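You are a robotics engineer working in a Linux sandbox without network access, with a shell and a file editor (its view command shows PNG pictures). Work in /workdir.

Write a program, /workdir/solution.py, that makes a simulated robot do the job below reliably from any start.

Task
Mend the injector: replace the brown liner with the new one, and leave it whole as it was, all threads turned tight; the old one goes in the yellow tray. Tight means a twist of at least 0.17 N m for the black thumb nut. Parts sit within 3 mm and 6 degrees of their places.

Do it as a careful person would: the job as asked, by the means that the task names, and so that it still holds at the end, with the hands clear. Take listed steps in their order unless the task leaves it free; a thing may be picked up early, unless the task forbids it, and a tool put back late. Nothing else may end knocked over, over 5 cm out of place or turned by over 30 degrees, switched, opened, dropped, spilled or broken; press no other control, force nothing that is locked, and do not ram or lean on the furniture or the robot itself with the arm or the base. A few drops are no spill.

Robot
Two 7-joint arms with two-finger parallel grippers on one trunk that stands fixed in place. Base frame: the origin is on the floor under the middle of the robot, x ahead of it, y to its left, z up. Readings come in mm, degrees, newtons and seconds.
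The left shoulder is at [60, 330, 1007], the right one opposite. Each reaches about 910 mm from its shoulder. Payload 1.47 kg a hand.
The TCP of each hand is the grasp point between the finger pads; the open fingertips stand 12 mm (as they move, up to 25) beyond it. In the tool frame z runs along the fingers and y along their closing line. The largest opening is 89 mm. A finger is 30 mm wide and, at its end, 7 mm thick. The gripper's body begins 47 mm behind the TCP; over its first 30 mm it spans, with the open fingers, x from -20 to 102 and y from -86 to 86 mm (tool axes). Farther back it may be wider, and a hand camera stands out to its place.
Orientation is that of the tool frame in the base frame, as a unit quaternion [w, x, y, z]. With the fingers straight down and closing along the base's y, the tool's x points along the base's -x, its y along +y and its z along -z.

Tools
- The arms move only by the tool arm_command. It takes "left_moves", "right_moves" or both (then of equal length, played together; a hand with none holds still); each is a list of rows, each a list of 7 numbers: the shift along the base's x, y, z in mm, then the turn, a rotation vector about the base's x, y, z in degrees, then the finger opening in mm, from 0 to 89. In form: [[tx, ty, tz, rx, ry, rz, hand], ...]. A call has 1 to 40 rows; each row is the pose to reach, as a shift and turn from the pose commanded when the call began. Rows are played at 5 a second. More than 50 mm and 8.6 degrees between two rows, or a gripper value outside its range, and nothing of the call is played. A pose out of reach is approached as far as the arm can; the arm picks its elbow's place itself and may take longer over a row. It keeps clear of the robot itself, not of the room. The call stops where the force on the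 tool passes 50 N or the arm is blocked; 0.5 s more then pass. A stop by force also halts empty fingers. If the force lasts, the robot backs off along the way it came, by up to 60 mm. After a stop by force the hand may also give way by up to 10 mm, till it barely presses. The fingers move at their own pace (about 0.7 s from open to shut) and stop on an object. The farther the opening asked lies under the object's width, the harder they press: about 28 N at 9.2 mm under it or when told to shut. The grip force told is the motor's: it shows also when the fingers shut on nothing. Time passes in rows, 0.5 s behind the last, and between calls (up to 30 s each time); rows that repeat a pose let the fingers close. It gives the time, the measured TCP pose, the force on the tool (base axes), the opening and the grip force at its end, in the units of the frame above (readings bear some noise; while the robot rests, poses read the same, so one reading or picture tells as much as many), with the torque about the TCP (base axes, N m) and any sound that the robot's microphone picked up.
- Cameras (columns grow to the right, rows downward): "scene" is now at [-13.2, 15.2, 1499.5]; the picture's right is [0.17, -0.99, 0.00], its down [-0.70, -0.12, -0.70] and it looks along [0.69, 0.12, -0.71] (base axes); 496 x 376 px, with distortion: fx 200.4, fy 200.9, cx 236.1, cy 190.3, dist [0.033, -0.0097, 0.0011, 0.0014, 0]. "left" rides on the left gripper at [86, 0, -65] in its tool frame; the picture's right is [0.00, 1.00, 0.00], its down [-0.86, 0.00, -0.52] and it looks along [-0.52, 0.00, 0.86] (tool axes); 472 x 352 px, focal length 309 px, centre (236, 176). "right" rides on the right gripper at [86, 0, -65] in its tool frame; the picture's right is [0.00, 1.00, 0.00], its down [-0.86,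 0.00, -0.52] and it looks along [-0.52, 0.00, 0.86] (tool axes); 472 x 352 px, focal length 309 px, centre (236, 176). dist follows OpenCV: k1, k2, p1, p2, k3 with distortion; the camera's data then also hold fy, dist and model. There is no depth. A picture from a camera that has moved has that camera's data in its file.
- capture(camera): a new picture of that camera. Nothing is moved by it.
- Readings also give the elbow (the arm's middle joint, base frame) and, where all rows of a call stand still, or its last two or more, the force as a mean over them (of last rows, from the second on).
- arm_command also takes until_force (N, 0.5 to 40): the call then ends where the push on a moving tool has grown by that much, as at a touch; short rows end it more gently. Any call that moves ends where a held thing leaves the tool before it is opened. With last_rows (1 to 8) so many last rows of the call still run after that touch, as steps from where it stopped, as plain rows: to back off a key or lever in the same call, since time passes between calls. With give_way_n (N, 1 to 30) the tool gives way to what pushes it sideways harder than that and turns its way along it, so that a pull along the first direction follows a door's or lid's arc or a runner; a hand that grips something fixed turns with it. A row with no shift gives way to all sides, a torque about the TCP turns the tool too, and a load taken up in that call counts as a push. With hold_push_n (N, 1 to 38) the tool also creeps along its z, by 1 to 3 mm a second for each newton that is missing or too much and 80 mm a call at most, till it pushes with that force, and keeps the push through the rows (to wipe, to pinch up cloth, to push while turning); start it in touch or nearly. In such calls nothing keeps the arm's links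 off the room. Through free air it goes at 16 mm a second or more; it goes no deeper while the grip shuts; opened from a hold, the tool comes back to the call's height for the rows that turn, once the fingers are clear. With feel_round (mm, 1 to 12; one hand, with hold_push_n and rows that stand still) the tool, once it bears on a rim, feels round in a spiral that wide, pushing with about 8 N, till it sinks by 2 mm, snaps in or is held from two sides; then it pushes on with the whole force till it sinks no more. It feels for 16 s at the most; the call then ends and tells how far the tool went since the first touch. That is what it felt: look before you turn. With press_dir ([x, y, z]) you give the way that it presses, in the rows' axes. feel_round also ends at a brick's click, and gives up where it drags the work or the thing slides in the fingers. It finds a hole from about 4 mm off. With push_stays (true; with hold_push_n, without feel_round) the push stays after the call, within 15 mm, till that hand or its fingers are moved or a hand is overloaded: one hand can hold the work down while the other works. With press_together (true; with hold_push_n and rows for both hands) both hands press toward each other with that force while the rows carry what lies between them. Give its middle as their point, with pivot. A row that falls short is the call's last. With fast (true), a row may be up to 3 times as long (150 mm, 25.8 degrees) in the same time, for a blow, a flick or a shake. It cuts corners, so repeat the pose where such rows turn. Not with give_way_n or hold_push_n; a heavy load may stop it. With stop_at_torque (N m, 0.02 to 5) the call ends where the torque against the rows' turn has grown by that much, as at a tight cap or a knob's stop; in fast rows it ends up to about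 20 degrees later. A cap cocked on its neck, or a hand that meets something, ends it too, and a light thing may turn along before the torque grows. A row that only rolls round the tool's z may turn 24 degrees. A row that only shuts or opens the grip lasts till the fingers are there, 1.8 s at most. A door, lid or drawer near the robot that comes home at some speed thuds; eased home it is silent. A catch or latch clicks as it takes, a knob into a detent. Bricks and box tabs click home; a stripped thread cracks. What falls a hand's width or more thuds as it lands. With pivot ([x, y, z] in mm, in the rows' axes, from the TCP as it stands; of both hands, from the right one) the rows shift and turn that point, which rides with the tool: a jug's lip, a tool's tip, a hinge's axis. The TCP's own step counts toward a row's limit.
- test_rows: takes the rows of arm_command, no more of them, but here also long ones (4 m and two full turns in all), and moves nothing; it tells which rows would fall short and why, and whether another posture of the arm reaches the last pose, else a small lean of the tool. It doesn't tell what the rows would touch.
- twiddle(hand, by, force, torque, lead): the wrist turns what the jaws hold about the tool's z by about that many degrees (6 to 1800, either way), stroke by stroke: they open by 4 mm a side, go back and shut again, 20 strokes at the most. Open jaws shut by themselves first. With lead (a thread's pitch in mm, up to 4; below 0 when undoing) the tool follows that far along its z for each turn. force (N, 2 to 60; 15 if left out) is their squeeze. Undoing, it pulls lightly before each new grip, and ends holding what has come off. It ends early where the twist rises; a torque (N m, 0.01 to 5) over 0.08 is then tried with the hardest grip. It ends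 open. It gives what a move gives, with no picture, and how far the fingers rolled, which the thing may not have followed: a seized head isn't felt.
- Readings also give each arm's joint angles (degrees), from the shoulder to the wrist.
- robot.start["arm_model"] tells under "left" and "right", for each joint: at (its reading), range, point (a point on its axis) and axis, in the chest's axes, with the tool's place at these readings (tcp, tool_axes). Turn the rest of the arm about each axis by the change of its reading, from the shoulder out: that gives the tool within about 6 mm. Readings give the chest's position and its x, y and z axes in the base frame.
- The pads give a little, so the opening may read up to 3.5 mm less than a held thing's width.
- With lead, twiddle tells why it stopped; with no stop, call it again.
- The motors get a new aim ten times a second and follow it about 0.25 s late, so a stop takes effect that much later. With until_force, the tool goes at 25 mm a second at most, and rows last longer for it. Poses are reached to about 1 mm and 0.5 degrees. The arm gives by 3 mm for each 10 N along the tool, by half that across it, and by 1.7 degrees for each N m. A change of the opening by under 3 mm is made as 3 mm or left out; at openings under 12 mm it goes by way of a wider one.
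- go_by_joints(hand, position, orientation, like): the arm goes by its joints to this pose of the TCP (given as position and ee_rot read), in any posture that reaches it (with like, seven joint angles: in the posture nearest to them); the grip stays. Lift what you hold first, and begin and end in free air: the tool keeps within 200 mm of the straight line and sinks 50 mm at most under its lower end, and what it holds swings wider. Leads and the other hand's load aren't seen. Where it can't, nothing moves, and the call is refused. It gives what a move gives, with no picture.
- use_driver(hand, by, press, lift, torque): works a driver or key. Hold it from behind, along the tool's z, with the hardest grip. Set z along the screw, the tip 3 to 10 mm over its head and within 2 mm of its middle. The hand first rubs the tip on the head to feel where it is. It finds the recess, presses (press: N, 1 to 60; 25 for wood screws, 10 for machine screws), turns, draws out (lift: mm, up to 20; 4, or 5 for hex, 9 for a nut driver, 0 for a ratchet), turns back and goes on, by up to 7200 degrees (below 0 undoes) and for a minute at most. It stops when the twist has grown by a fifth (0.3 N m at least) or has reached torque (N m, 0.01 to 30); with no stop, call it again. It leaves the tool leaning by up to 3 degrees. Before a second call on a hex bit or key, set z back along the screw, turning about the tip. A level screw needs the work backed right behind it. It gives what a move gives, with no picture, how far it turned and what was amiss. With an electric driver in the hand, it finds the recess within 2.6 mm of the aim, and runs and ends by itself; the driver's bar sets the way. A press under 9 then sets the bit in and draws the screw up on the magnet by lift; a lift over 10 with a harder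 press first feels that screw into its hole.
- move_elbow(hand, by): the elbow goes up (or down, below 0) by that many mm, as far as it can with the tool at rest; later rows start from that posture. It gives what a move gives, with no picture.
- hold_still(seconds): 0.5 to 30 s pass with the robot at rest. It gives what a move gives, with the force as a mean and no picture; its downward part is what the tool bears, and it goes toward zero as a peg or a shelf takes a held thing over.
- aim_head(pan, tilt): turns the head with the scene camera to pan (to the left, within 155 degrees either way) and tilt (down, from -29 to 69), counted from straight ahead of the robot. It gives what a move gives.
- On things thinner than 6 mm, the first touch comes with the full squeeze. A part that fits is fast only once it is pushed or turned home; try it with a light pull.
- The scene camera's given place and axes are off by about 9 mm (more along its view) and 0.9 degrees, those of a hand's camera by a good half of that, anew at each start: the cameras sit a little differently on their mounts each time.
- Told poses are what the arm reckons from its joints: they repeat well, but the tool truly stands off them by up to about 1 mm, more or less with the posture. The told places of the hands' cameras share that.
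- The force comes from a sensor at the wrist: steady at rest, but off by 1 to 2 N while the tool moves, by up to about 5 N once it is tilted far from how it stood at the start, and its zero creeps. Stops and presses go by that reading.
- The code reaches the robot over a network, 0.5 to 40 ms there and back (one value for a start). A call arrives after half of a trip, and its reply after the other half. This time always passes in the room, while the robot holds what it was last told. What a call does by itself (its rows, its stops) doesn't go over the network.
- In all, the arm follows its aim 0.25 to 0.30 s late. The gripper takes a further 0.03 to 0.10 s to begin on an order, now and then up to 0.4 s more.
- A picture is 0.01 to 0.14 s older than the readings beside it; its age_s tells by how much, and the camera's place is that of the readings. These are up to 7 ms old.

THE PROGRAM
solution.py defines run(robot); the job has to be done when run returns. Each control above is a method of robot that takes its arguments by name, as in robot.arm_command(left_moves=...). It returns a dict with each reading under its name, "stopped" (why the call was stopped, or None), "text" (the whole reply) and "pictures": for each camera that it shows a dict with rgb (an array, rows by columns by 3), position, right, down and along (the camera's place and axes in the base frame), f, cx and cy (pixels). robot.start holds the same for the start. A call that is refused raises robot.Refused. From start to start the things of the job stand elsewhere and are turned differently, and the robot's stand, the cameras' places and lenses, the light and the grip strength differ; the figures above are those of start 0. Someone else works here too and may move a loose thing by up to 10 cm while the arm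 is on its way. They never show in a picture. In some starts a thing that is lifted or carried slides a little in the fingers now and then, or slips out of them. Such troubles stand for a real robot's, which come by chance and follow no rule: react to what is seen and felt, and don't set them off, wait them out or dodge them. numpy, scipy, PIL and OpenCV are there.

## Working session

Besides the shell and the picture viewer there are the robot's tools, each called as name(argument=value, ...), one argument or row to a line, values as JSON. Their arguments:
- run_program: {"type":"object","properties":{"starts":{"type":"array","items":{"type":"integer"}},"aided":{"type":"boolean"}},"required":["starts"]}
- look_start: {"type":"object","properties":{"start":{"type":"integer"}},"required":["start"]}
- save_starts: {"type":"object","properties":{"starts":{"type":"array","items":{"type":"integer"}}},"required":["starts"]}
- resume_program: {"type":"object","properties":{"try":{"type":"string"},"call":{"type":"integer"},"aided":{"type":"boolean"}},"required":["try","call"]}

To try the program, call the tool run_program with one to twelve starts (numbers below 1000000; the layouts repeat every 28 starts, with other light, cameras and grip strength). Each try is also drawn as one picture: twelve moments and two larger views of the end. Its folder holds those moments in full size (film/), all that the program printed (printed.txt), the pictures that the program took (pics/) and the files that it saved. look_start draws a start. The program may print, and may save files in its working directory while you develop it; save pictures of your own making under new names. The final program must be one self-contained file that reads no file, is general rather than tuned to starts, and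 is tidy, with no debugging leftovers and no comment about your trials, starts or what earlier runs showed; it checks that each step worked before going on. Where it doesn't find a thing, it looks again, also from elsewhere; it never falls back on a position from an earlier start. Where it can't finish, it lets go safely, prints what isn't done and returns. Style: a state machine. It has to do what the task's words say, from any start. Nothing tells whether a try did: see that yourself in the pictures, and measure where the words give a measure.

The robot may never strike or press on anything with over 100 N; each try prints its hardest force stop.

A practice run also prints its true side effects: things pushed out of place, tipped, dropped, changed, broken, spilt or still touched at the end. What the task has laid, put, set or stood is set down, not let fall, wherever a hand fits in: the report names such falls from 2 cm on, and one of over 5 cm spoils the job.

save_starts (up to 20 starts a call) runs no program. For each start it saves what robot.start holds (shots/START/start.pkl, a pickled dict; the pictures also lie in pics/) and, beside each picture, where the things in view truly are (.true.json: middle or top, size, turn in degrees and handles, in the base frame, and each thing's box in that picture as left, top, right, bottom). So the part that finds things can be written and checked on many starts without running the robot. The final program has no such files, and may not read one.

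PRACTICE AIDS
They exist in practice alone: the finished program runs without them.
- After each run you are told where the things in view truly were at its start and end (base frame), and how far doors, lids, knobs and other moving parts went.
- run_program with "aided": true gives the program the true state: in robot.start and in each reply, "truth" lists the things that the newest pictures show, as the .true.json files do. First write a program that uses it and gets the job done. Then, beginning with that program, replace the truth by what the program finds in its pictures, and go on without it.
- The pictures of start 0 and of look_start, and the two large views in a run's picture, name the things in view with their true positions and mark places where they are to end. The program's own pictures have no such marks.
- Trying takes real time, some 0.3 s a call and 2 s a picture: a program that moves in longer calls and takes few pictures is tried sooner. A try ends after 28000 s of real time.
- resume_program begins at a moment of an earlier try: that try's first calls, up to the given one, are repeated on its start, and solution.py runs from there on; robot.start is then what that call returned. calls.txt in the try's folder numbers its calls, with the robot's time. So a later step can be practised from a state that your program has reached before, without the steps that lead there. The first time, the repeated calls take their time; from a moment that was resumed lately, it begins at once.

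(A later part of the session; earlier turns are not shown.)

View /workdir/tmp/scenes0.png

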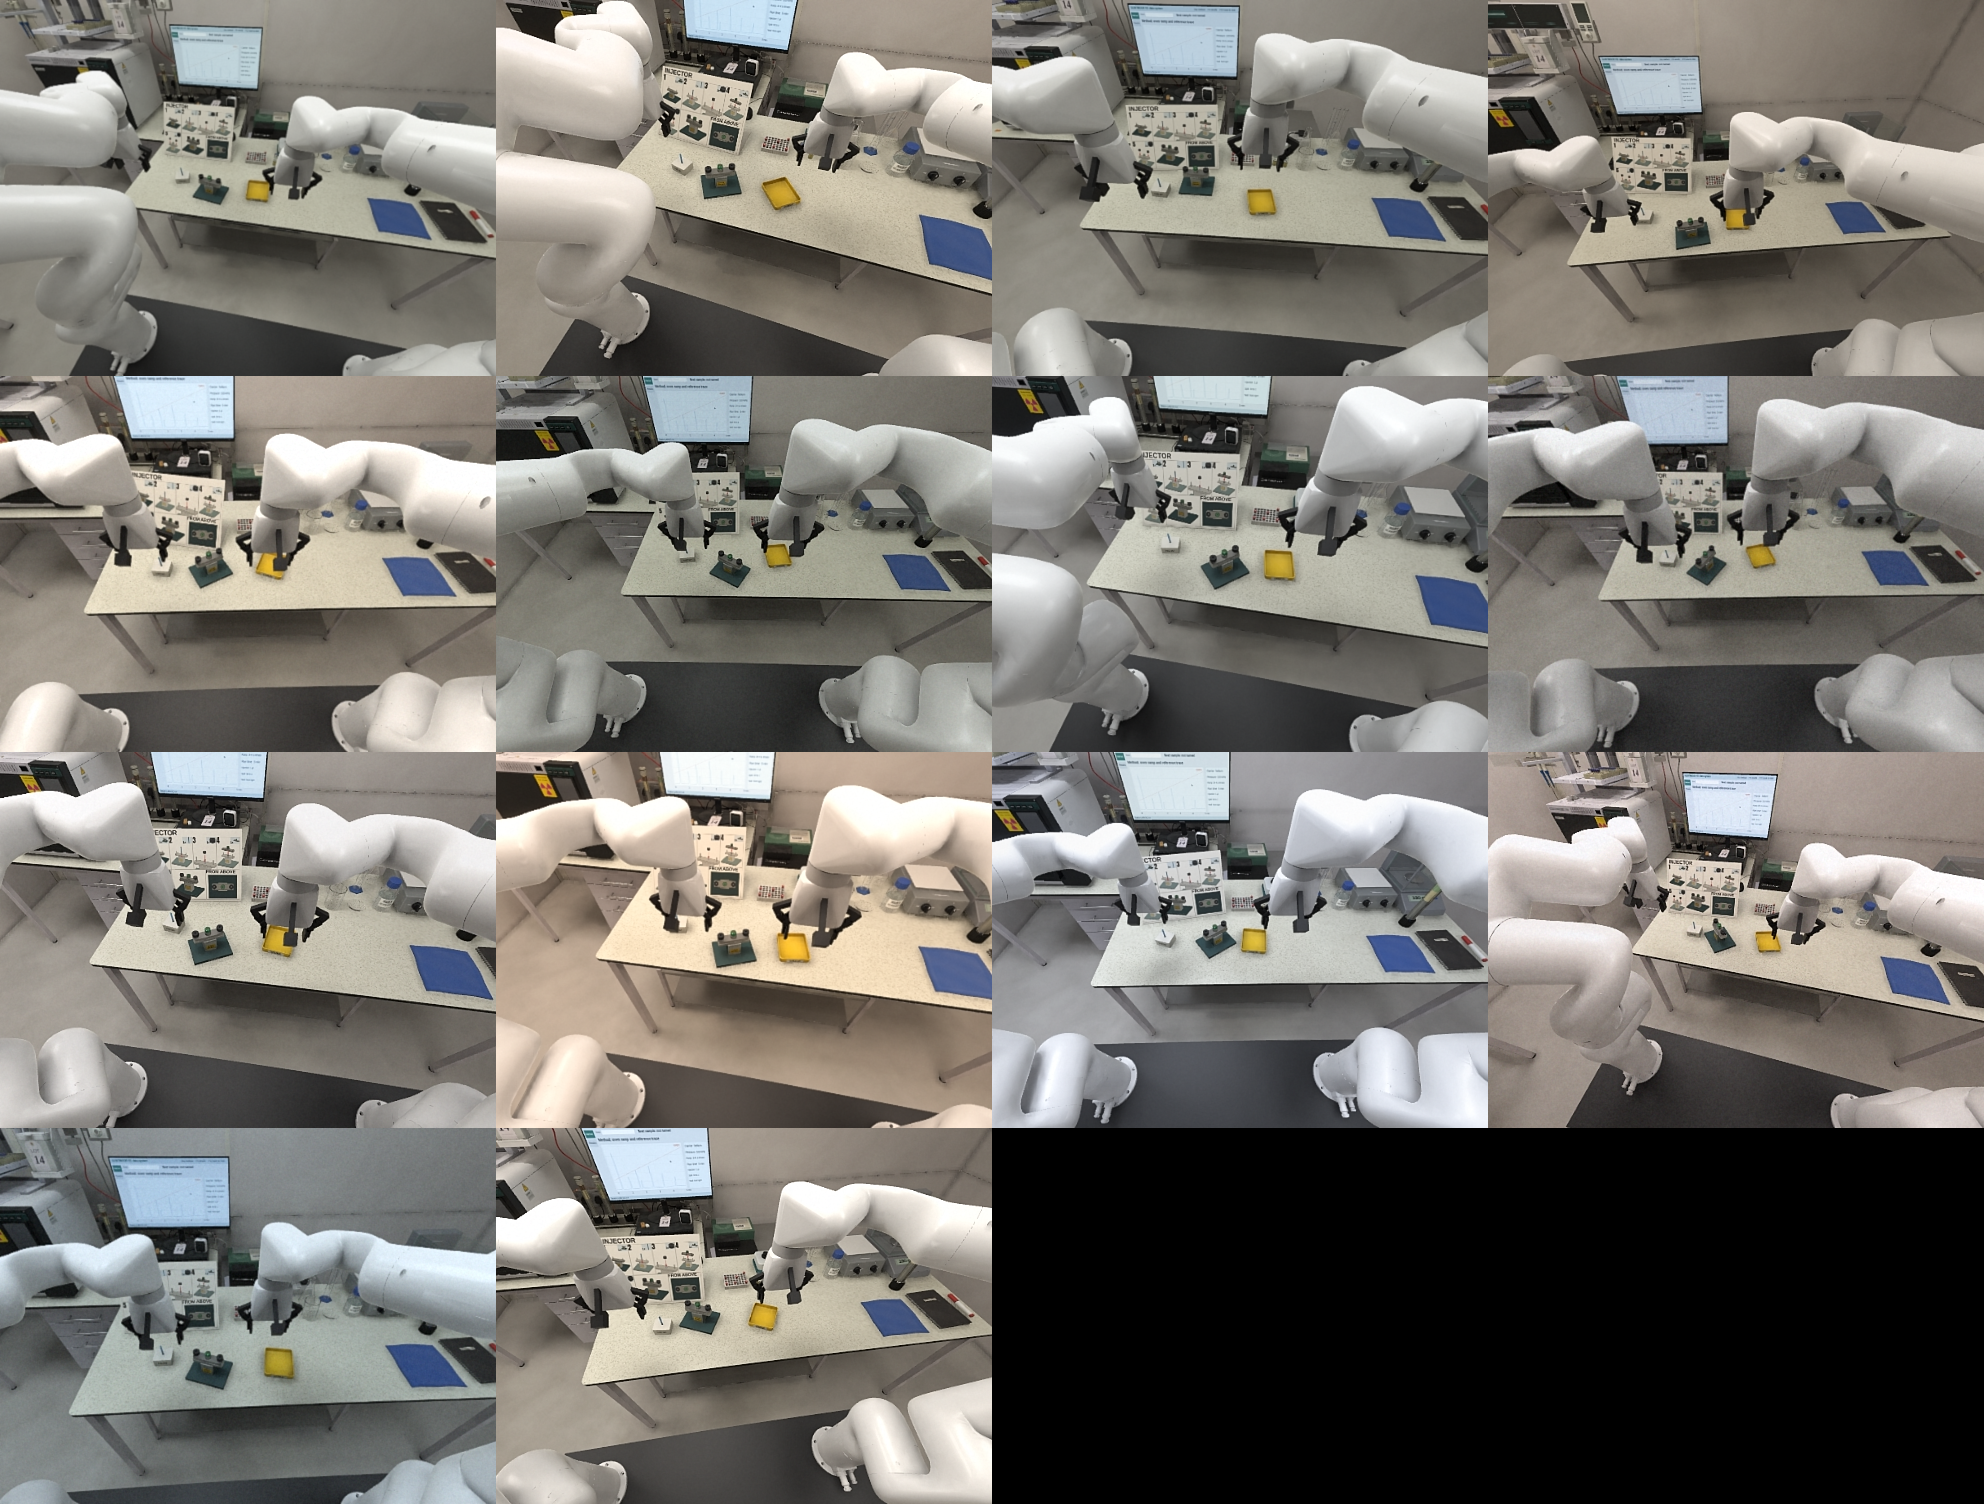

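```bash
cd /workdir; python3 -c "
import json,pickle
for s in range(28):
    seen={}
    for c in ['scene','left','right']:
        for t in json.load(open(f'shots/{s}/pics/000_{c}.true.json'))['things']:
            seen[t['name']]=t
    d=pickle.load(open(f'shots/{s}/start.pkl','rb'))
    o=f'{s:2d} '
    for n in ['injector body','new liner','yellow tray','injector leaflet']:
        t=seen.get(n)
        o+=(' | %4d %4d %4d'%(t['centre'][0],t['centre'][1],t['yaw']) if t else ' | '+' '*14)
    print(o, seen['injector body']['size'],seen['injector body']['foot_top_z'], [round(x) for x in d['left_joint angles']],[round(x) for x in d['right_joint angles']])
"
```

```text
 0  |  670  250 -100 |  742  424  -76 |  714   18  -89 |                [150.0, 120.0, 99.0] [750.0, 849.0] [-89, -24, 61, 112, 21, 80, 146] [28, -2, 4, 108, 0, 74, -148]
 1  |  589  226  -63 |  634  410 -107 |  609  -14  -54 |                [150.0, 120.0, 99.0] [750.0, 849.0] [-83, -29, 59, 111, 25, 85, 150] [5, 12, 25, 96, -5, 73, -149]
 2  |  733  204  -91 |  681  358  -94 |  645  -85  -84 |                [150.0, 120.0, 99.0] [750.0, 849.0] [47, -40, -26, 126, -16, 91, -154] [25, 4, 12, 88, -1, 88, -143]
 3  |  567   80  -83 |  683  311  -95 |  643 -135  -94 |                [150.0, 120.0, 99.0] [750.0, 849.0] [66, -27, -50, 126, -22, 74, -155] [45, -16, -7, 114, -2, 82, -142]
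 4  |  606   79  -62 |  614  277  -95 |  629 -180 -112 |                [150.0, 120.0, 99.0] [750.0, 849.0] [83, -39, -48, 123, -28, 86, -136] [47, -18, -10, 119, -3, 79, -142]
 5  |  549   16 -120 |  631  223  -82 |  642 -209  -83 |                [150.0, 120.0, 99.0] [750.0, 849.0] [75, -14, -43, 116, -10, 74, -145] [59, -23, -20, 116, -8, 86, -140]
 6  |  520  132  -51 |  598  370  -81 |  571  -70  -85 |  818  338  -85 [150.0, 120.0, 99.0] [750.0, 849.0] [-59, -20, 49, 119, 16, 75, 164] [48, -16, -10, 113, -3, 84, -142]
 7  |  573   80  -35 |  618  262  -97 |                |                [150.0, 120.0, 99.0] [750.0, 849.0] [61, -30, -23, 120, -11, 87, -139] [45, -15, -7, 108, -2, 87, -142]
 8  |  549  195  -63 |  640  364 -101 |  614  -70 -100 |                [150.0, 120.0, 99.0] [750.0, 849.0] [51, -34, -28, 126, -15, 84, -152] [36, -9, 4, 113, 1, 76, -140]
 9  |  576  119  -69 |  670  362  -82 |  626 -100  -82 |                [150.0, 120.0, 99.0] [750.0, 849.0] [84, -36, -49, 122, -26, 83, -136] [44, -14, -6, 112, -1, 82, -141]
10  |  582   39  -55 |  592  268 -109 |  581 -136  -98 |  833  213  -80 [150.0, 120.0, 99.0] [750.0, 849.0] [78, -22, -58, 120, -19, 72, -152] [65, -29, -26, 118, -12, 88, -137]
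11  |  651  209 -142 |  671  353  -90 |  683  -38  -75 |                [150.0, 120.0, 99.0] [750.0, 849.0] [-81, -18, 60, 110, 16, 80, 154] [26, -3, 5, 108, 0, 75, -148]
12  |  516   68 -109 |  581  250  -89 |  536 -201  -99 |                [150.0, 120.0, 99.0] [750.0, 849.0] [72, -22, -42, 121, -15, 76, -144] [42, -7, -12, 112, -2, 76, -150]
13  |  609   43 -115 |  582  202  -96 |  584 -238 -115 |                [150.0, 120.0, 99.0] [750.0, 849.0] [37, -24, -16, 125, -7, 78, -157] [80, -33, -46, 121, -23, 84, -139]
14  |  661  -52  -78 |  704  227 -102 |                |                [150.0, 120.0, 99.0] [750.0, 849.0] [40, -14, -14, 120, -3, 73, -153] [63, -32, -25, 121, -13, 88, -138]
15  |  586   48 -106 |  559  276  -72 |  521 -156 -127 |                [150.0, 120.0, 99.0] [750.0, 849.0] [36, -23, -15, 118, -6, 84, -157] [58, -26, -21, 119, -9, 85, -140]
16  |  599   65 -127 |  684  251 -107 |  625 -183  -82 |                [150.0, 120.0, 99.0] [750.0, 849.0] [39, -15, -14, 123, -4, 72, -153] [105, -28, -70, 116, -27, 76, -136]
17  |  532  117  -67 |  621  354  -83 |  641  -84  -68 |                [150.0, 120.0, 99.0] [750.0, 849.0] [52, -24, -39, 123, -15, 76, -161] [26, -4, 4, 114, 0, 70, -150]
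18  |  696  199  -91 |  758  424  -79 |  783  -25  -92 |                [150.0, 120.0, 99.0] [750.0, 849.0] [59, -45, -40, 126, -27, 91, -152] [21, -2, 4, 110, 0, 72, -155]
19  |  575   40  -97 |  633  271  -96 |  609 -172 -118 |                [150.0, 120.0, 99.0] [750.0, 849.0] [62, -27, -23, 121, -10, 84, -138] [82, -24, -49, 119, -18, 78, -140]
20  |  695   62  -59 |  691  269  -89 |  631 -173  -99 |                [150.0, 120.0, 99.0] [750.0, 849.0] [72, -32, -48, 125, -24, 79, -147] [60, -21, -21, 116, -7, 84, -139]
21  |  544  206 -117 |  631  357  -87 |  608  -73  -85 |                [150.0, 120.0, 99.0] [750.0, 849.0] [-43, -36, 28, 130, 16, 83, 159] [26, 3, 9, 89, 0, 88, -145]
22  |  592   59  -60 |  613  314 -114 |  586 -159  -98 |                [150.0, 120.0, 99.0] [750.0, 849.0] [61, -26, -23, 121, -10, 83, -138] [83, -18, -51, 119, -14, 73, -142]
23  |  673  123 -123 |  714  364 -122 |                |                [150.0, 120.0, 99.0] [750.0, 849.0] [83, -46, -44, 121, -30, 95, -134] [47, -16, -9, 109, -2, 87, -142]
24  |  688   10  -86 |  698  275 -113 |  672 -156  -84 |                [150.0, 120.0, 99.0] [750.0, 849.0] [40, -12, -13, 118, -3, 73, -152] [84, -26, -49, 116, -19, 82, -140]
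25  |  684  111 -104 |  660  350  -99 |  624  -88  -99 |                [150.0, 120.0, 99.0] [750.0, 849.0] [61, -33, -23, 122, -12, 89, -139] [29, -5, 1, 114, 0, 71, -150]
26  |  636  210  -47 |  627  372  -99 |  577  -82  -93 |                [150.0, 120.0, 99.0] [750.0, 849.0] [72, -42, -39, 119, -25, 96, -141] [38, -7, 3, 111, 0, 76, -138]
27  |  718  211 -102 |  709  359  -81 |  679  -38  -58 |                [150.0, 120.0, 99.0] [750.0, 849.0] [72, -40, -40, 121, -24, 92, -141] [24, 2, 12, 103, 0, 75, -144]
```

```bash
cd /workdir; mkdir -p dev; cat > dev/base.py <<'EOF'
import numpy as np, cv2, json, pickle
from scipy.spatial.transform import Rotation as Rot
from PIL import Image

def qrot(q): return Rot.from_quat([q[1],q[2],q[3],q[0]])
def down(yaw=0., pitch=0., roll=0.):
    """fingers down; yaw about base z; pitch>0 swings the fingers forward"""
    return Rot.from_euler('z',yaw,degrees=True)*Rot.from_euler('y',-pitch,degrees=True)*Rot.from_euler('x',roll,degrees=True)*Rot.from_euler('y',180,degrees=True)

class Arm:
    def __init__(s,robot,side):
        s.r=robot; s.side=side; s.last=robot.start
        s.p=np.array(robot.start[side+'_position'],float); s.R=qrot(robot.start[side+'_ee_rot']); s.w=min(89,robot.start[side+'_width'])
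    def sync(s,rep=None):
        rep=rep or s.last
        s.last=rep
        s.p=np.array(rep[s.side+'_position'],float); s.R=qrot(rep[s.side+'_ee_rot'])
    def go(s,p=None,R=None,w=None,step=40,astep=8,hold=1,**kw):
        p=s.p if p is None else np.array(p,float); R=s.R if R is None else R; w=s.w if w is None else w
        d=p-s.p; rv=(R*s.R.inv()).as_rotvec(degrees=True)
        n=int(max(1,np.ceil(np.linalg.norm(d)/step),np.ceil(np.linalg.norm(rv)/astep)))
        rows=[[*(d*k/n),*(rv*k/n),w] for k in range(1,n+1)]
        rows+=[rows[-1]]*hold
        rows=[[float(x) for x in r] for r in rows]
        rep=s.r.arm_command(**{s.side+'_moves':rows},**kw)
        s.last=rep; s.w=w
        if rep['stopped']:
            print('stopped:',rep['stopped']); s.sync(rep)
        else: s.p=p; s.R=R
        return rep
    def look(s,target,dist,yaw,pitch,roll=0,**kw):
        R=down(yaw,pitch,roll)
        cam=np.array(target)-R.apply([-0.5187,0,0.855])*dist
        return s.go(cam-R.apply([86,0,-65]),R,**kw)
    def snap(s,name):
        rep=s.r.capture(camera=s.side)
        pic=rep['pictures'][s.side]
        pickle.dump({'pic':pic,'rep':{k:v for k,v in rep.items() if k!='pictures'}},open(name+'.pkl','wb'))
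        Image.fromarray(pic['rgb']).save(name+'.png')
        return pic
def truth(rep,name):
    return [t for t in rep['truth'] if t['name']==name]
EOF
cat dev/base.py > solution.py; cat >> solution.py <<'EOF'
def run(robot):
    print(robot.start['truth'])
    L=Arm(robot,'left'); Rr=Arm(robot,'right')
    r=Rr.go([400,-300,1100])
    print(r['text']); print(list(r.keys()), list(r['pictures'].keys()))
    lf=np.array([818,338,883.])
    L.go([500,338,1080])
    L.look(lf,380,5,28); L.snap('leaf_all')
    for i,(dy,dz) in enumerate([(110,50),(0,50),(-110,50),(-110,-55),(0,-55),(110,-55)]):
        r=L.look(lf+[dz*0.5-dy*0.087,dy,dz],200,5,28); L.snap('leaf_%d'%i); print(r['left_position'])
    L.go([500,250,1050],down())
    c=np.array([520,132,835.])
    L.look(c,200,39,0); L.snap('inj0')
    L.look(c,170,39,25); L.snap('inj1')
    r=L.look(c,170,39,-31); L.snap('inj2')
    print(r['text'])
    L.go([500,250,1050],down())
    L.look([598,370,810],170,0,10); L.snap('liner')
    L.go([500,350,1050],down())
EOF
```

```text
(no output)
```

run_program(
  starts=[6],
  aided=true,
)

```text
start 6: the program ran to its end; ended at 28 s after 27 calls; force stops 0; side effects: none; picture: runs/004_start6/film.png
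truly, at the start (base frame, mm): injector body middle [520.0, 132.0, 799.0], turned -51.0 degrees; new liner middle [598.0, 370.0, 793.0], turned -81.0 degrees; injector head middle [520.0, 132.0, 844.0], turned -51.0 degrees; black thumb nut middle [492.0, 166.0, 846.0], turned -51.0 degrees; black thumb nut middle [549.0, 97.0, 846.0], turned -51.0 degrees; split scrap top [571.0, -70.0, 754.0], turned -85.0 degrees; liner holder middle [598.0, 370.0, 767.0], turned -81.0 degrees; yellow tray middle [571.0, -70.0, 762.0], turned -85.0 degrees; injector leaflet middle [818.0, 338.0, 883.0], turned -85.0 degrees
truly, at the end (base frame, mm): injector body middle [520.0, 132.0, 799.0], turned -51.0 degrees; new liner middle [598.0, 370.0, 793.0], turned -81.0 degrees; injector head middle [520.0, 132.0, 844.0], turned -51.0 degrees; black thumb nut middle [549.0, 97.0, 846.0], turned -51.0 degrees; split scrap top [571.0, -70.0, 754.0], turned -85.0 degrees; liner holder middle [598.0, 370.0, 767.0], turned -81.0 degrees; injector leaflet middle [818.0, 338.0, 883.0], turned -85.0 degrees; yellow tray middle [571.0, -70.0, 762.0], turned -85.0 degrees
 24.0], 'yaw': -85.0, 'tilt': 0, 'foot_top_z': [750.0, 774.0]}, {'name': 'injector leaflet', 'centre': [818.0, 338.0, 883.0], 'size': [420.0, 193.0, 265.0], 'yaw': -85.0, 'tilt': 0, 'foot_top_z': [750.0, 1015.0]}]
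clock: 2.0
left_position: [473.9, 347.8, 1032.7]
left_ee_rot: [0.0, 0.0, 1.0, 0.0]
left_ft_force: [-0.2, 0.1, 0.1]
left_ft_torque: [-0.02, -0.03, 0.0]
left_width: 88.8
left_grasp_force: 0.0
left_joint angles: [-59.1, -20.3, 49.0, 118.8, 15.7, 75.4, 163.9]
left_elbow: [58.1, 250.1, 1293.9]
right_position: [399.7, -300.1, 1099.7]
right_ee_rot: [0.0, 0.0, 1.0, 0.001]
right_ft_force: [0.1, 0.1, -0.1]
right_ft_torque: [-0.02, 0.03, 0.0]
right_width: 88.8
right_grasp_force: 0.1
right_joint angles: [38.4, -29.6, -24.4, 119.8, -11.7, 87.5, -162.6]
right_elbow: [-6.9, -411.0, 1285.0]
right joints allow a turn about the tool's z of: [360.0, -80.0]
chest position: [-0.0, 0.0, 1006.9]
chest axes: [[1.0, -0.0001, 0.0], [0.0001, 1.0, 0.0], [0.0, 0.0, 1.0]]
head pan, tilt: [9.9, 51.7]
['stopped', 'text', 'clock', 'left_position', 'left_ee_rot', 'left_ft_force', 'left_ft_torque', 'left_width', 'left_grasp_force', 'left_joint angles', 'left_elbow', 'right_position', 'right_ee_rot', 'right_ft_force', 'right_ft_torque', 'right_width', 'right_grasp_force', 'right_joint angles', 'right_elbow', "right joints allow a turn about the tool's z of", 'chest position', 'chest axes', 'head pan, tilt', 'truth', 'pictures'] []
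[768.0, 443.0, 1017.9]
[777.2, 332.8, 1018.0]
[787.7, 222.0, 1018.0]
[734.4, 222.9, 912.8]
[725.1, 333.0, 912.9]
[715.8, 442.6, 913.2]
clock: 21.7
left_position: [536.5, 191.5, 966.1]
left_ee_rot: [-0.235, -0.211, 0.942, -0.111]
left_ft_force: [-0.9, 2.0, 1.6]
left_ft_torque: [-0.21, -0.22, 0.12]
left_width: 88.8
left_grasp_force: 0.1
left_joint angles: [-127.6, -81.2, 67.2, 82.1, 88.2, 143.5, 175.3]
left_elbow: [273.0, 133.1, 1071.9]
left hand out of reach, approached as far as the arm can: row 5 (row 5: joint 7 at its end (1 is at the shoulder); short by 6.0 mm and 4.0 degrees)
right_position: [399.9, -299.9, 1099.7]
right_ee_rot: [0.0, 0.0, 1.0, 0.0]
right_ft_force: [0.3, 0.0, -0.1]
right_ft_torque: [0.0, 0.04, 0.0]
right_width: 88.8
right_grasp_force: 0.1
right_joint angles: [38.4, -29.6, -24.4, 119.8, -11.7, 87.5, -162.6]
right_elbow: [-7.1, -410.9, 1284.9]
left joints allow a turn about the tool's z of: [350.0, 0.0]
chest position: [-0.0, 0.0, 1006.9]
chest axes: [[1.0, 0.0, 0.0], [0.0, 1.0, 0.0001], [0.0, -0.0001, 1.0]]
head pan, tilt: [9.9, 51.7]
```

```bash
cd /workdir; ls runs/004_start6 runs/004_start6/*/; cat runs/004_start6/calls.txt | head -20; cat > dev/mont.py <<'EOF'
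import sys
from PIL import Image, ImageDraw
out=sys.argv[1]; cols=int(sys.argv[2]); sc=float(sys.argv[3]); rot=int(sys.argv[4]); fs=sys.argv[5:]
ims=[Image.open(f).convert('RGB') for f in fs]
ims=[i.rotate(180) if rot else i for i in ims]
ims=[i.resize((int(i.width*sc),int(i.height*sc)),Image.BICUBIC) for i in ims]
w=max(i.width for i in ims);h=max(i.height for i in ims)
W=Image.new('RGB',(w*cols,h*((len(ims)+cols-1)//cols)))
for k,i in enumerate(ims):
    ImageDraw.Draw(i).text((3,3),fs[k].split('/')[-1],fill=(255,255,0))
    W.paste(i,((k%cols)*w,(k//cols)*h))
W.save(out)
EOF
cd runs/004_start6; python3 ../../dev/mont.py ../../tmp/a.png 1 3 1 leaf_all.png;  python3 ../../dev/mont.py ../../tmp/b.png 3 1.4 1 leaf_0.png leaf_1.png leaf_2.png leaf_5.png leaf_4.png leaf_3.png; python3 ../../dev/mont.py ../../tmp/c.png 2 2 1 inj0.png inj1.png inj2.png liner.png
```

```text
runs/004_start6:
calls.txt
film
film.png
inj0.pkl
inj0.png
inj1.pkl
inj1.png
inj2.pkl
inj2.png
leaf_0.pkl
leaf_0.png
leaf_1.pkl
leaf_1.png
leaf_2.pkl
leaf_2.png
leaf_3.pkl
leaf_3.png
leaf_4.pkl
leaf_4.png
leaf_5.pkl
leaf_5.png
leaf_all.pkl
leaf_all.png
liner.pkl
liner.png
pics
printed.txt
solution.py

runs/004_start6/film/:
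00_0s.png
01_0s.png
02_7s.png
03_7s.png
04_13s.png
05_13s.png
06_19s.png
07_19s.png
08_24s.png
09_24s.png
10_28s.png
11_28s.png

runs/004_start6/pics/:
000_left.json
000_left.png
000_right.json
000_right.png
000_scene.json
000_scene.png
004_left.json
004_left.png
007_left.json
007_left.png
009_left.json
009_left.png
011_left.json
011_left.png
013_left.json
013_left.png
016_left.json
016_left.png
018_left.json
018_left.png
022_left.json
022_left.png
024_left.json
024_left.png
026_left.json
026_left.png
030_left.json
030_left.png
1 2.0 s arm_command
2 3.1 s arm_command
3 4.7 s arm_command
4 4.7 s capture
5 6.8 s arm_command
6 6.9 s capture
7 8.5 s arm_command
8 8.5 s capture
9 10.1 s arm_command
10 10.1 s capture
11 11.6 s arm_command
12 11.6 s capture
13 13.2 s arm_command
14 13.2 s capture
15 14.7 s arm_command
16 14.7 s capture
17 17.1 s arm_command
18 18.8 s arm_command
19 18.8 s capture
20 19.9 s arm_command
```

View /workdir/tmp/a.png

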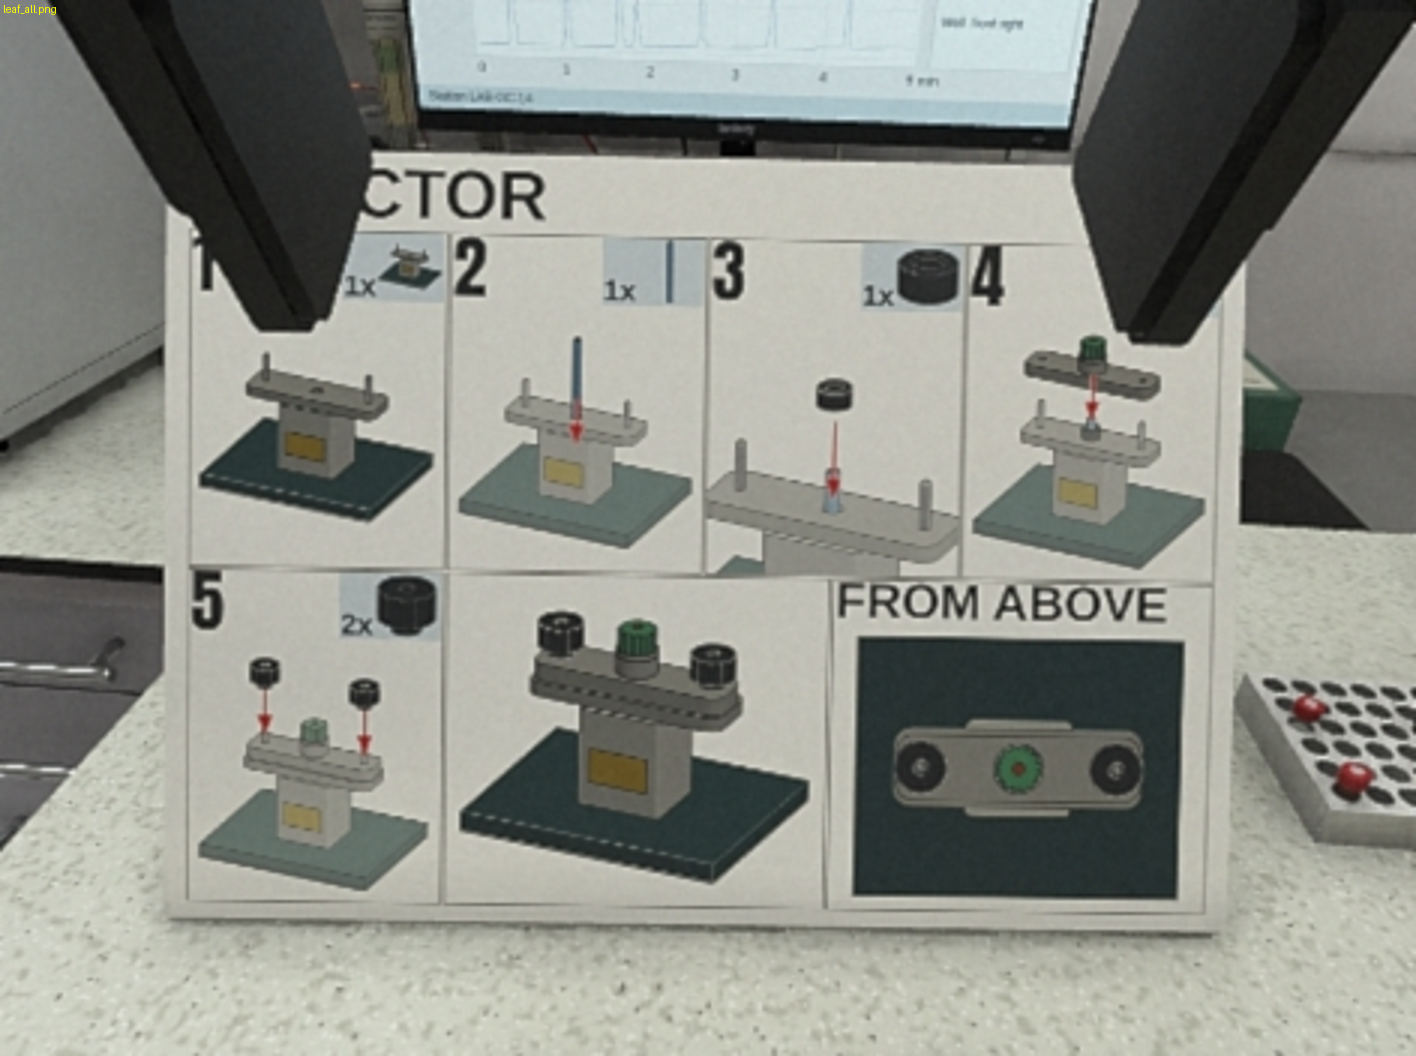

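View /workdir/tmp/b.png

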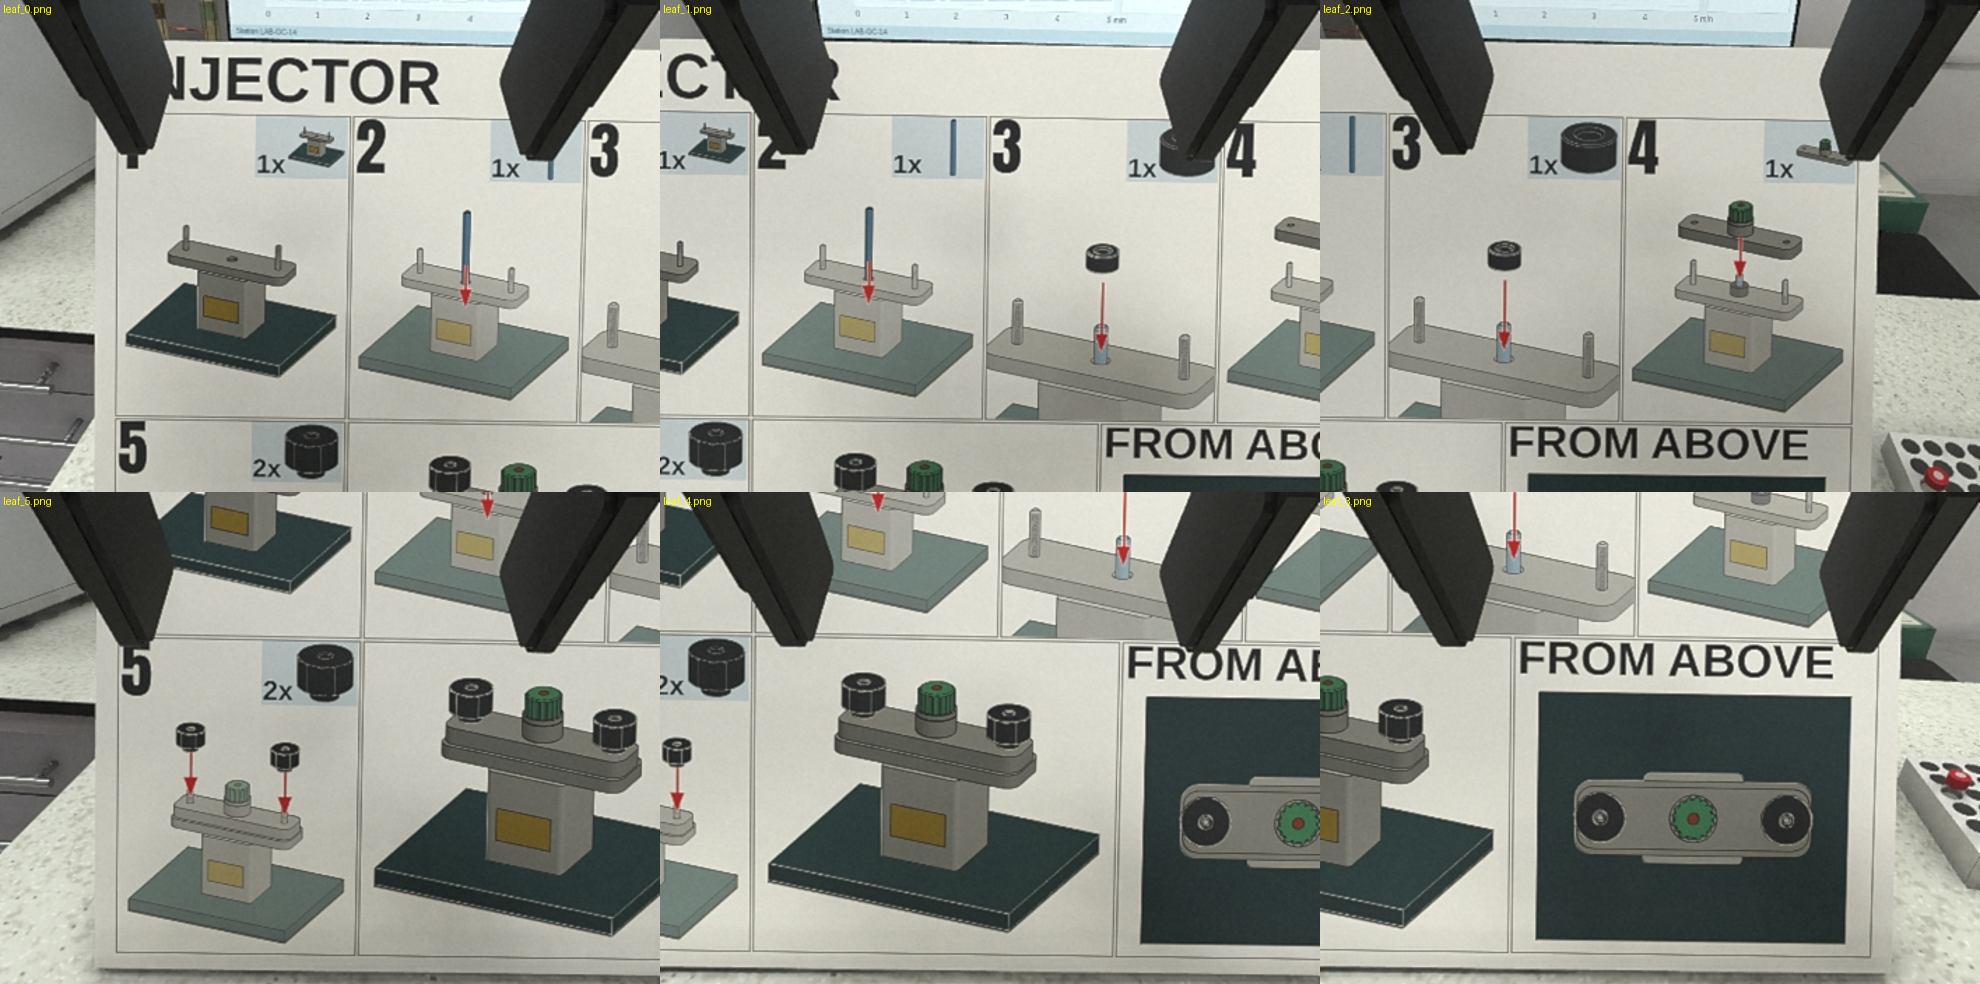

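View /workdir/tmp/c.png

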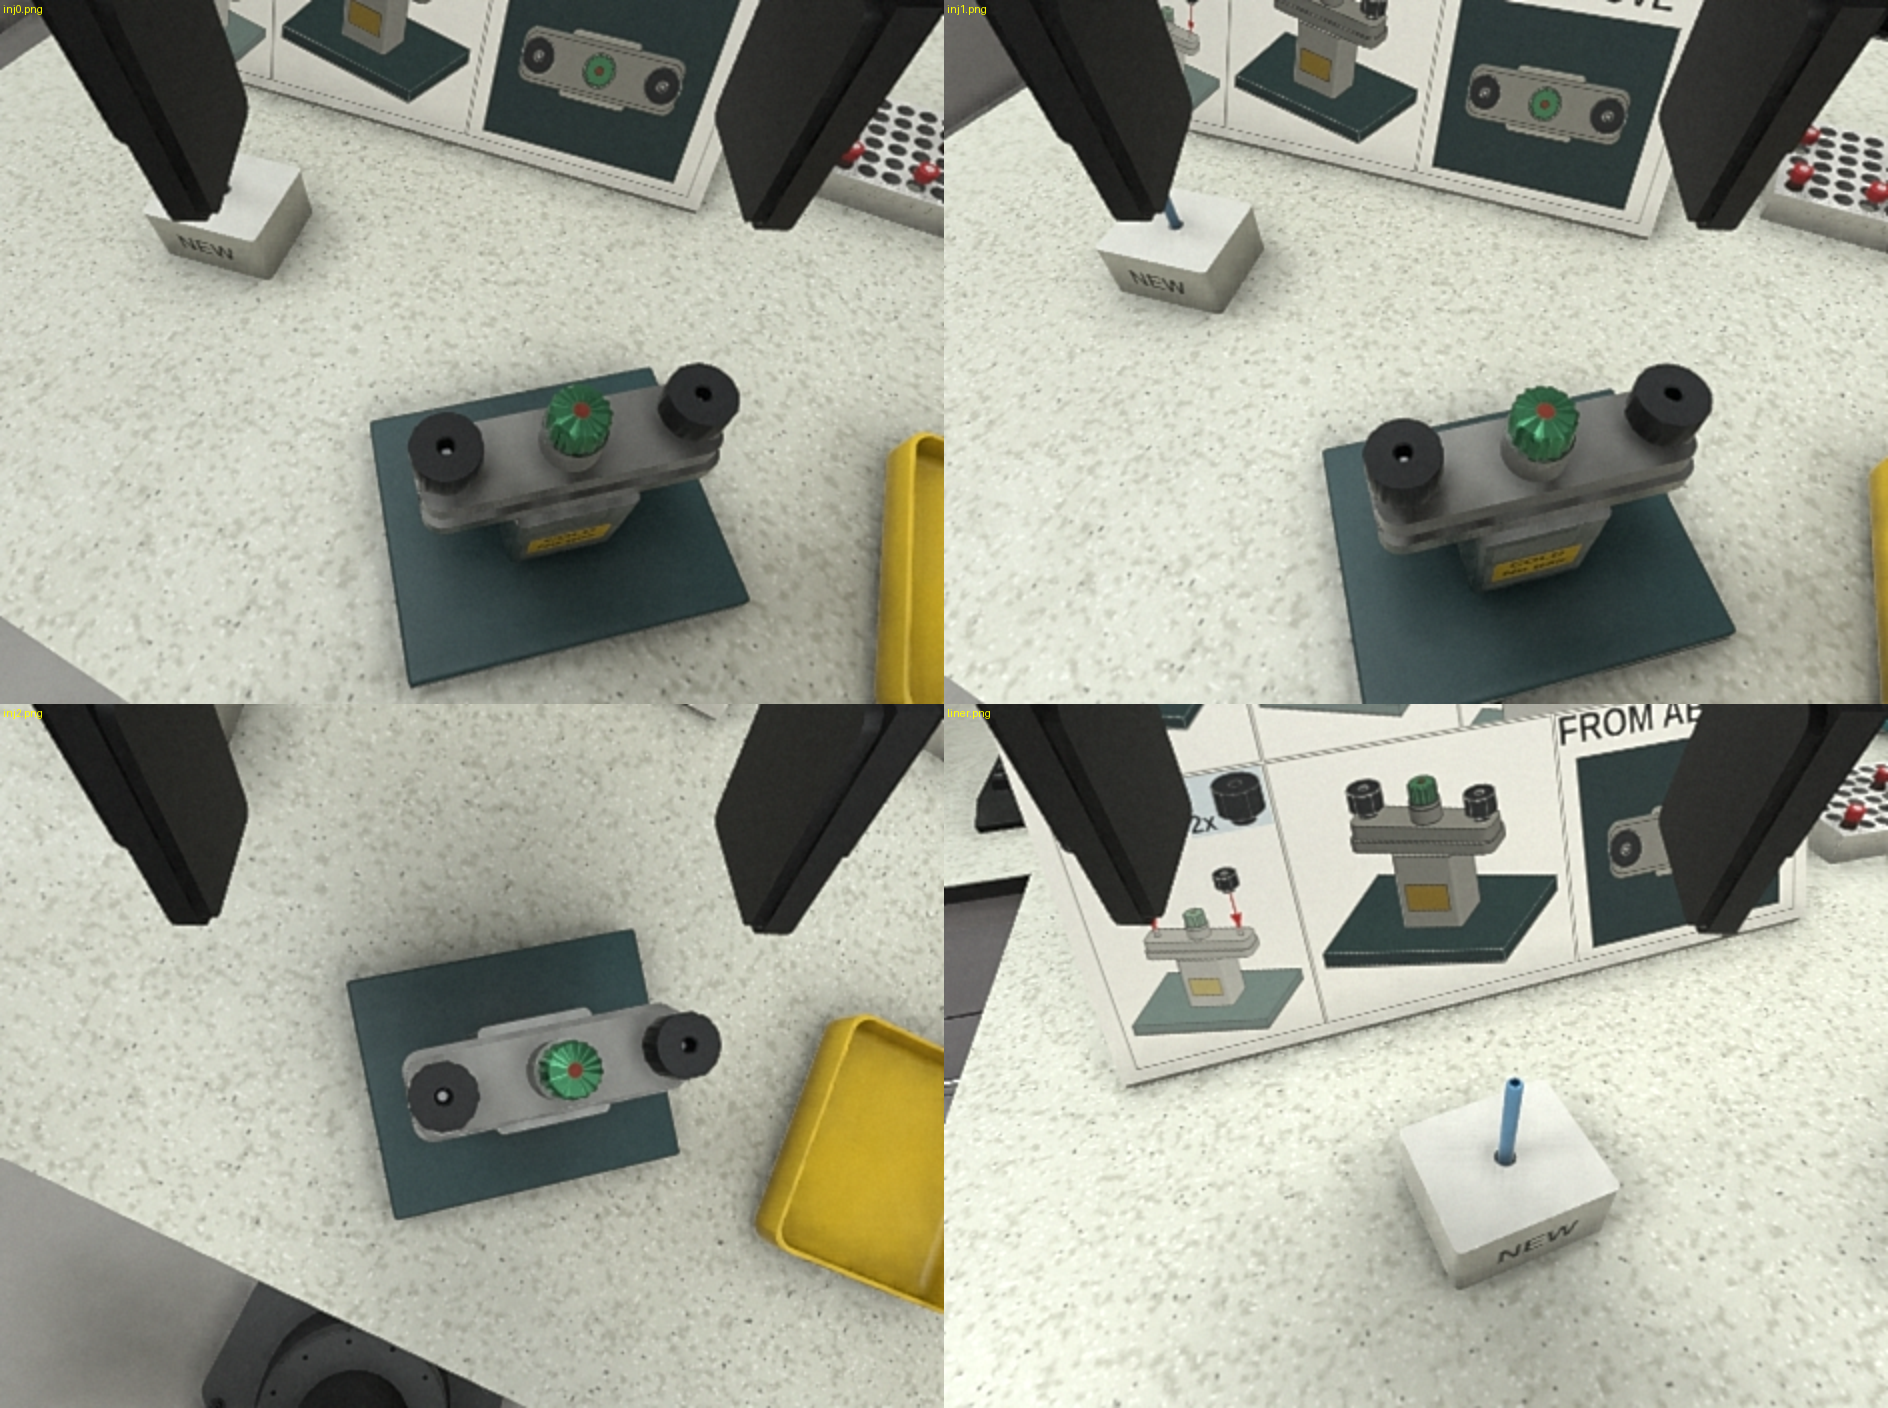

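```bash
cd /workdir
cat >> dev/base.py <<'EOF'
def brief(r,side):
    return '%s t=%.1f p=%s w=%.1f g=%.1f F=%s T=%s stop=%s'%(side,r['clock'],r[side+'_position'],r[side+'_width'],r[side+'_grasp_force'],r[side+'_ft_force'],r[side+'_ft_torque'],r['stopped'])
KNOWN=('clock','left_','right_','chest','head pan')
def extra(r):
    return ' || '.join(l for l in r['text'].split('\n') if not l.startswith(KNOWN))
def quat(R):
    q=R.as_quat(); return [float(q[3]),float(q[0]),float(q[1]),float(q[2])]
def natural(side,p,yaw):
    sg=1 if side=='left' else -1
    az=np.degrees(np.arctan2(p[1]-330*sg,p[0]-60))
    j7=(sg*(yaw-az))%360-180
    return [float(-sg*az),20.,0.,90.,0.,70.,float(j7)]
EOF
cat dev/base.py > solution.py; cat >> solution.py <<'EOF'
def run(robot):
    L=Arm(robot,'left'); Rr=Arm(robot,'right')
    b=truth(robot.start,'injector body')[0]; c=np.array(b['centre']); a=np.radians(b['yaw']); u=np.array([np.cos(a),np.sin(a),0])
    r=Rr.go([400,-350,1100])
    p=[520,260,950]
    r=robot.go_by_joints(hand='left',position=p,orientation=quat(down(21)),like=natural('left',p,21)); L.sync(r)
    print(brief(r,'left'),r['left_joint angles'],extra(r))
    for w in [89,60,40,33,25,14,6,0]:
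        L.go([520,260,790],down(21),w,hold=3)
        r=L.go([520,260,755],step=2,until_force=3)
        print(w,brief(r,'left'),extra(r))
        r=robot.hold_still(seconds=0.5); print('   ',brief(r,'left')); L.sync(r)
        L.go([520,260,790]); L.snap('w%d'%w)
    L.go([520,260,950],w=45)
    yaw=b['yaw']+90
    n=c-45*u
    L.go([n[0],n[1],930],down(yaw)); L.snap('above')
    r=L.go([n[0],n[1],866],hold=2); L.snap('atnut'); print(brief(r,'left'),r['left_joint angles'])
    r=robot.twiddle(hand='left',by=-720,lead=-1.0,force=30)
    print(brief(r,'left'),extra(r),r['left_joint angles']); print(list(r.keys())); print(truth(r,'black thumb nut')); L.snap('tw1')
    for k in range(4):
        r=robot.twiddle(hand='left',by=-720,lead=-1.0,force=30)
        print(brief(r,'left'),extra(r),r['left_joint angles']); L.snap('tw%d'%(k+2)); print(truth(robot.hold_still(seconds=0.5),'black thumb nut'))
        if r['left_grasp_force']>3: break
EOF
```

```text
(no output)
```

run_program(
  starts=[9],
  aided=true,
)

```text
start 9: the program ran to its end; ended at 252 s after 58 calls; force stops 0; side effects: split nut0 is still touched; picture: runs/005_start9/film.png
truly, at the start (base frame, mm): injector body middle [576.0, 119.0, 799.0], turned -69.0 degrees; new liner middle [670.0, 362.0, 793.0], turned -82.0 degrees; injector head middle [576.0, 119.0, 844.0], turned -69.0 degrees; black thumb nut middle [560.0, 161.0, 846.0], turned -69.0 degrees; black thumb nut middle [592.0, 77.0, 846.0], turned -69.0 degrees; split scrap top [626.0, -100.0, 754.0], turned -82.0 degrees; yellow tray middle [626.0, -100.0, 762.0], turned -82.0 degrees; liner holder middle [670.0, 362.0, 767.0], turned -82.0 degrees
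truly, at the end (base frame, mm): injector body middle [577.0, 120.0, 799.0], turned -70.0 degrees; injector head middle [577.0, 120.0, 844.0], turned -70.0 degrees; black thumb nut middle [562.0, 162.0, 856.0], turned 46.0 degrees; black thumb nut middle [592.0, 78.0, 846.0], turned -70.0 degrees; split scrap top [626.0, -100.0, 754.0], turned -82.0 degrees; liner holder middle [670.0, 362.0, 767.0], turned -82.0 degrees; yellow tray middle [626.0, -100.0, 762.0], turned -82.0 degrees; preparation rack middle [940.0, 0.0, 761.0], turned -90.0 degrees; injector leaflet middle [970.0, 343.0, 883.0], turned -86.0 degrees; headspace cap middle [905.0, -110.0, 821.0], turned -90.0 degrees; headspace vial middle [905.0, -110.0, 787.0], turned -90.0 degrees
4, -0.08] stop=None [9.3, 16.8, 10.1, 111.9, -2.9, 50.2, -138.8]
left t=111.0 p=[560.2, 161.5, 876.0] w=38.1 g=0.0 F=[-0.3, -0.3, 0.0] T=[0.03, -0.04, -0.01] stop=None fingers rolled: -720.0 || strokes: 5 [21.7, 16.8, -3.0, 111.1, 0.1, 52.3, 40.2]
['stopped', 'text', 'clock', 'left_position', 'left_ee_rot', 'left_ft_force', 'left_mean force', 'left_ft_torque', 'left_width', 'left_grasp_force', 'left_joint angles', 'left_elbow', 'right_position', 'right_ee_rot', 'right_ft_force', 'right_mean force', 'right_ft_torque', 'right_width', 'right_grasp_force', 'right_joint angles', 'right_elbow', 'chest position', 'chest axes', 'head pan, tilt', 'fingers rolled', 'strokes', 'truth', 'pictures']
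[{'name': 'black thumb nut', 'centre': [560.0, 161.0, 848.0], 'size': [25.0, 25.0, 20.0], 'yaw': -70.0, 'tilt': 0, 'foot_top_z': [838.0, 858.0]}, {'name': 'black thumb nut', 'centre': [592.0, 77.0, 846.0], 'size': [25.0, 25.0, 20.0], 'yaw': -69.0, 'tilt': 0, 'foot_top_z': [836.0, 856.0]}]
left t=175.1 p=[561.4, 162.2, 878.7] w=38.1 g=0.1 F=[0.0, 0.0, -0.4] T=[0.01, 0.01, 0.01] stop=None fingers rolled: -720.0 || strokes: 6 [17.9, 17.2, 1.1, 109.8, -1.9, 53.9, 42.1]
[{'name': 'black thumb nut', 'centre': [561.0, 162.0, 849.0], 'size': [25.0, 25.0, 20.0], 'yaw': -71.0, 'tilt': 0, 'foot_top_z': [839.0, 859.0]}, {'name': 'black thumb nut', 'centre': [592.0, 77.0, 846.0], 'size': [25.0, 25.0, 20.0], 'yaw': -70.0, 'tilt': 0, 'foot_top_z': [836.0, 856.0]}]
left t=241.3 p=[561.5, 162.6, 880.6] w=37.4 g=0.1 F=[-0.2, 0.2, -0.3] T=[-0.03, -0.03, 0.01] stop=None fingers rolled: -720.0 || strokes: 6 [16.8, 16.9, 2.2, 110.0, -2.2, 53.8, 42.8]
[{'name': 'black thumb nut', 'centre': [562.0, 162.0, 851.0], 'size': [25.0, 25.0, 20.0], 'yaw': -74.0, 'tilt': 0, 'foot_top_z': [841.0, 861.0]}, {'name': 'black thumb nut', 'centre': [592.0, 78.0, 846.0], 'size': [25.0, 25.0, 20.0], 'yaw': -70.0, 'tilt': 0, 'foot_top_z': [836.0, 856.0]}]
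left t=250.6 p=[561.3, 162.1, 885.4] w=24.8 g=27.7 F=[-0.1, -0.1, -0.5] T=[0.02, -0.02, 0.0] stop=it has come off its thread and is still held fingers rolled: -120.0 || strokes: 2 || stopped: it has come off its thread and is still held [30.5, 16.7, -12.6, 109.9, 3.0, 54.3, 159.1]
[{'name': 'black thumb nut', 'centre': [562.0, 162.0, 856.0], 'size': [25.0, 25.0, 20.0], 'yaw': 46.0, 'tilt': 2, 'foot_top_z': [845.0, 866.0]}, {'name': 'black thumb nut', 'centre': [592.0, 78.0, 846.0], 'size': [25.0, 25.0, 20.0], 'yaw': -70.0, 'tilt': 0, 'foot_top_z': [836.0, 856.0]}]
```

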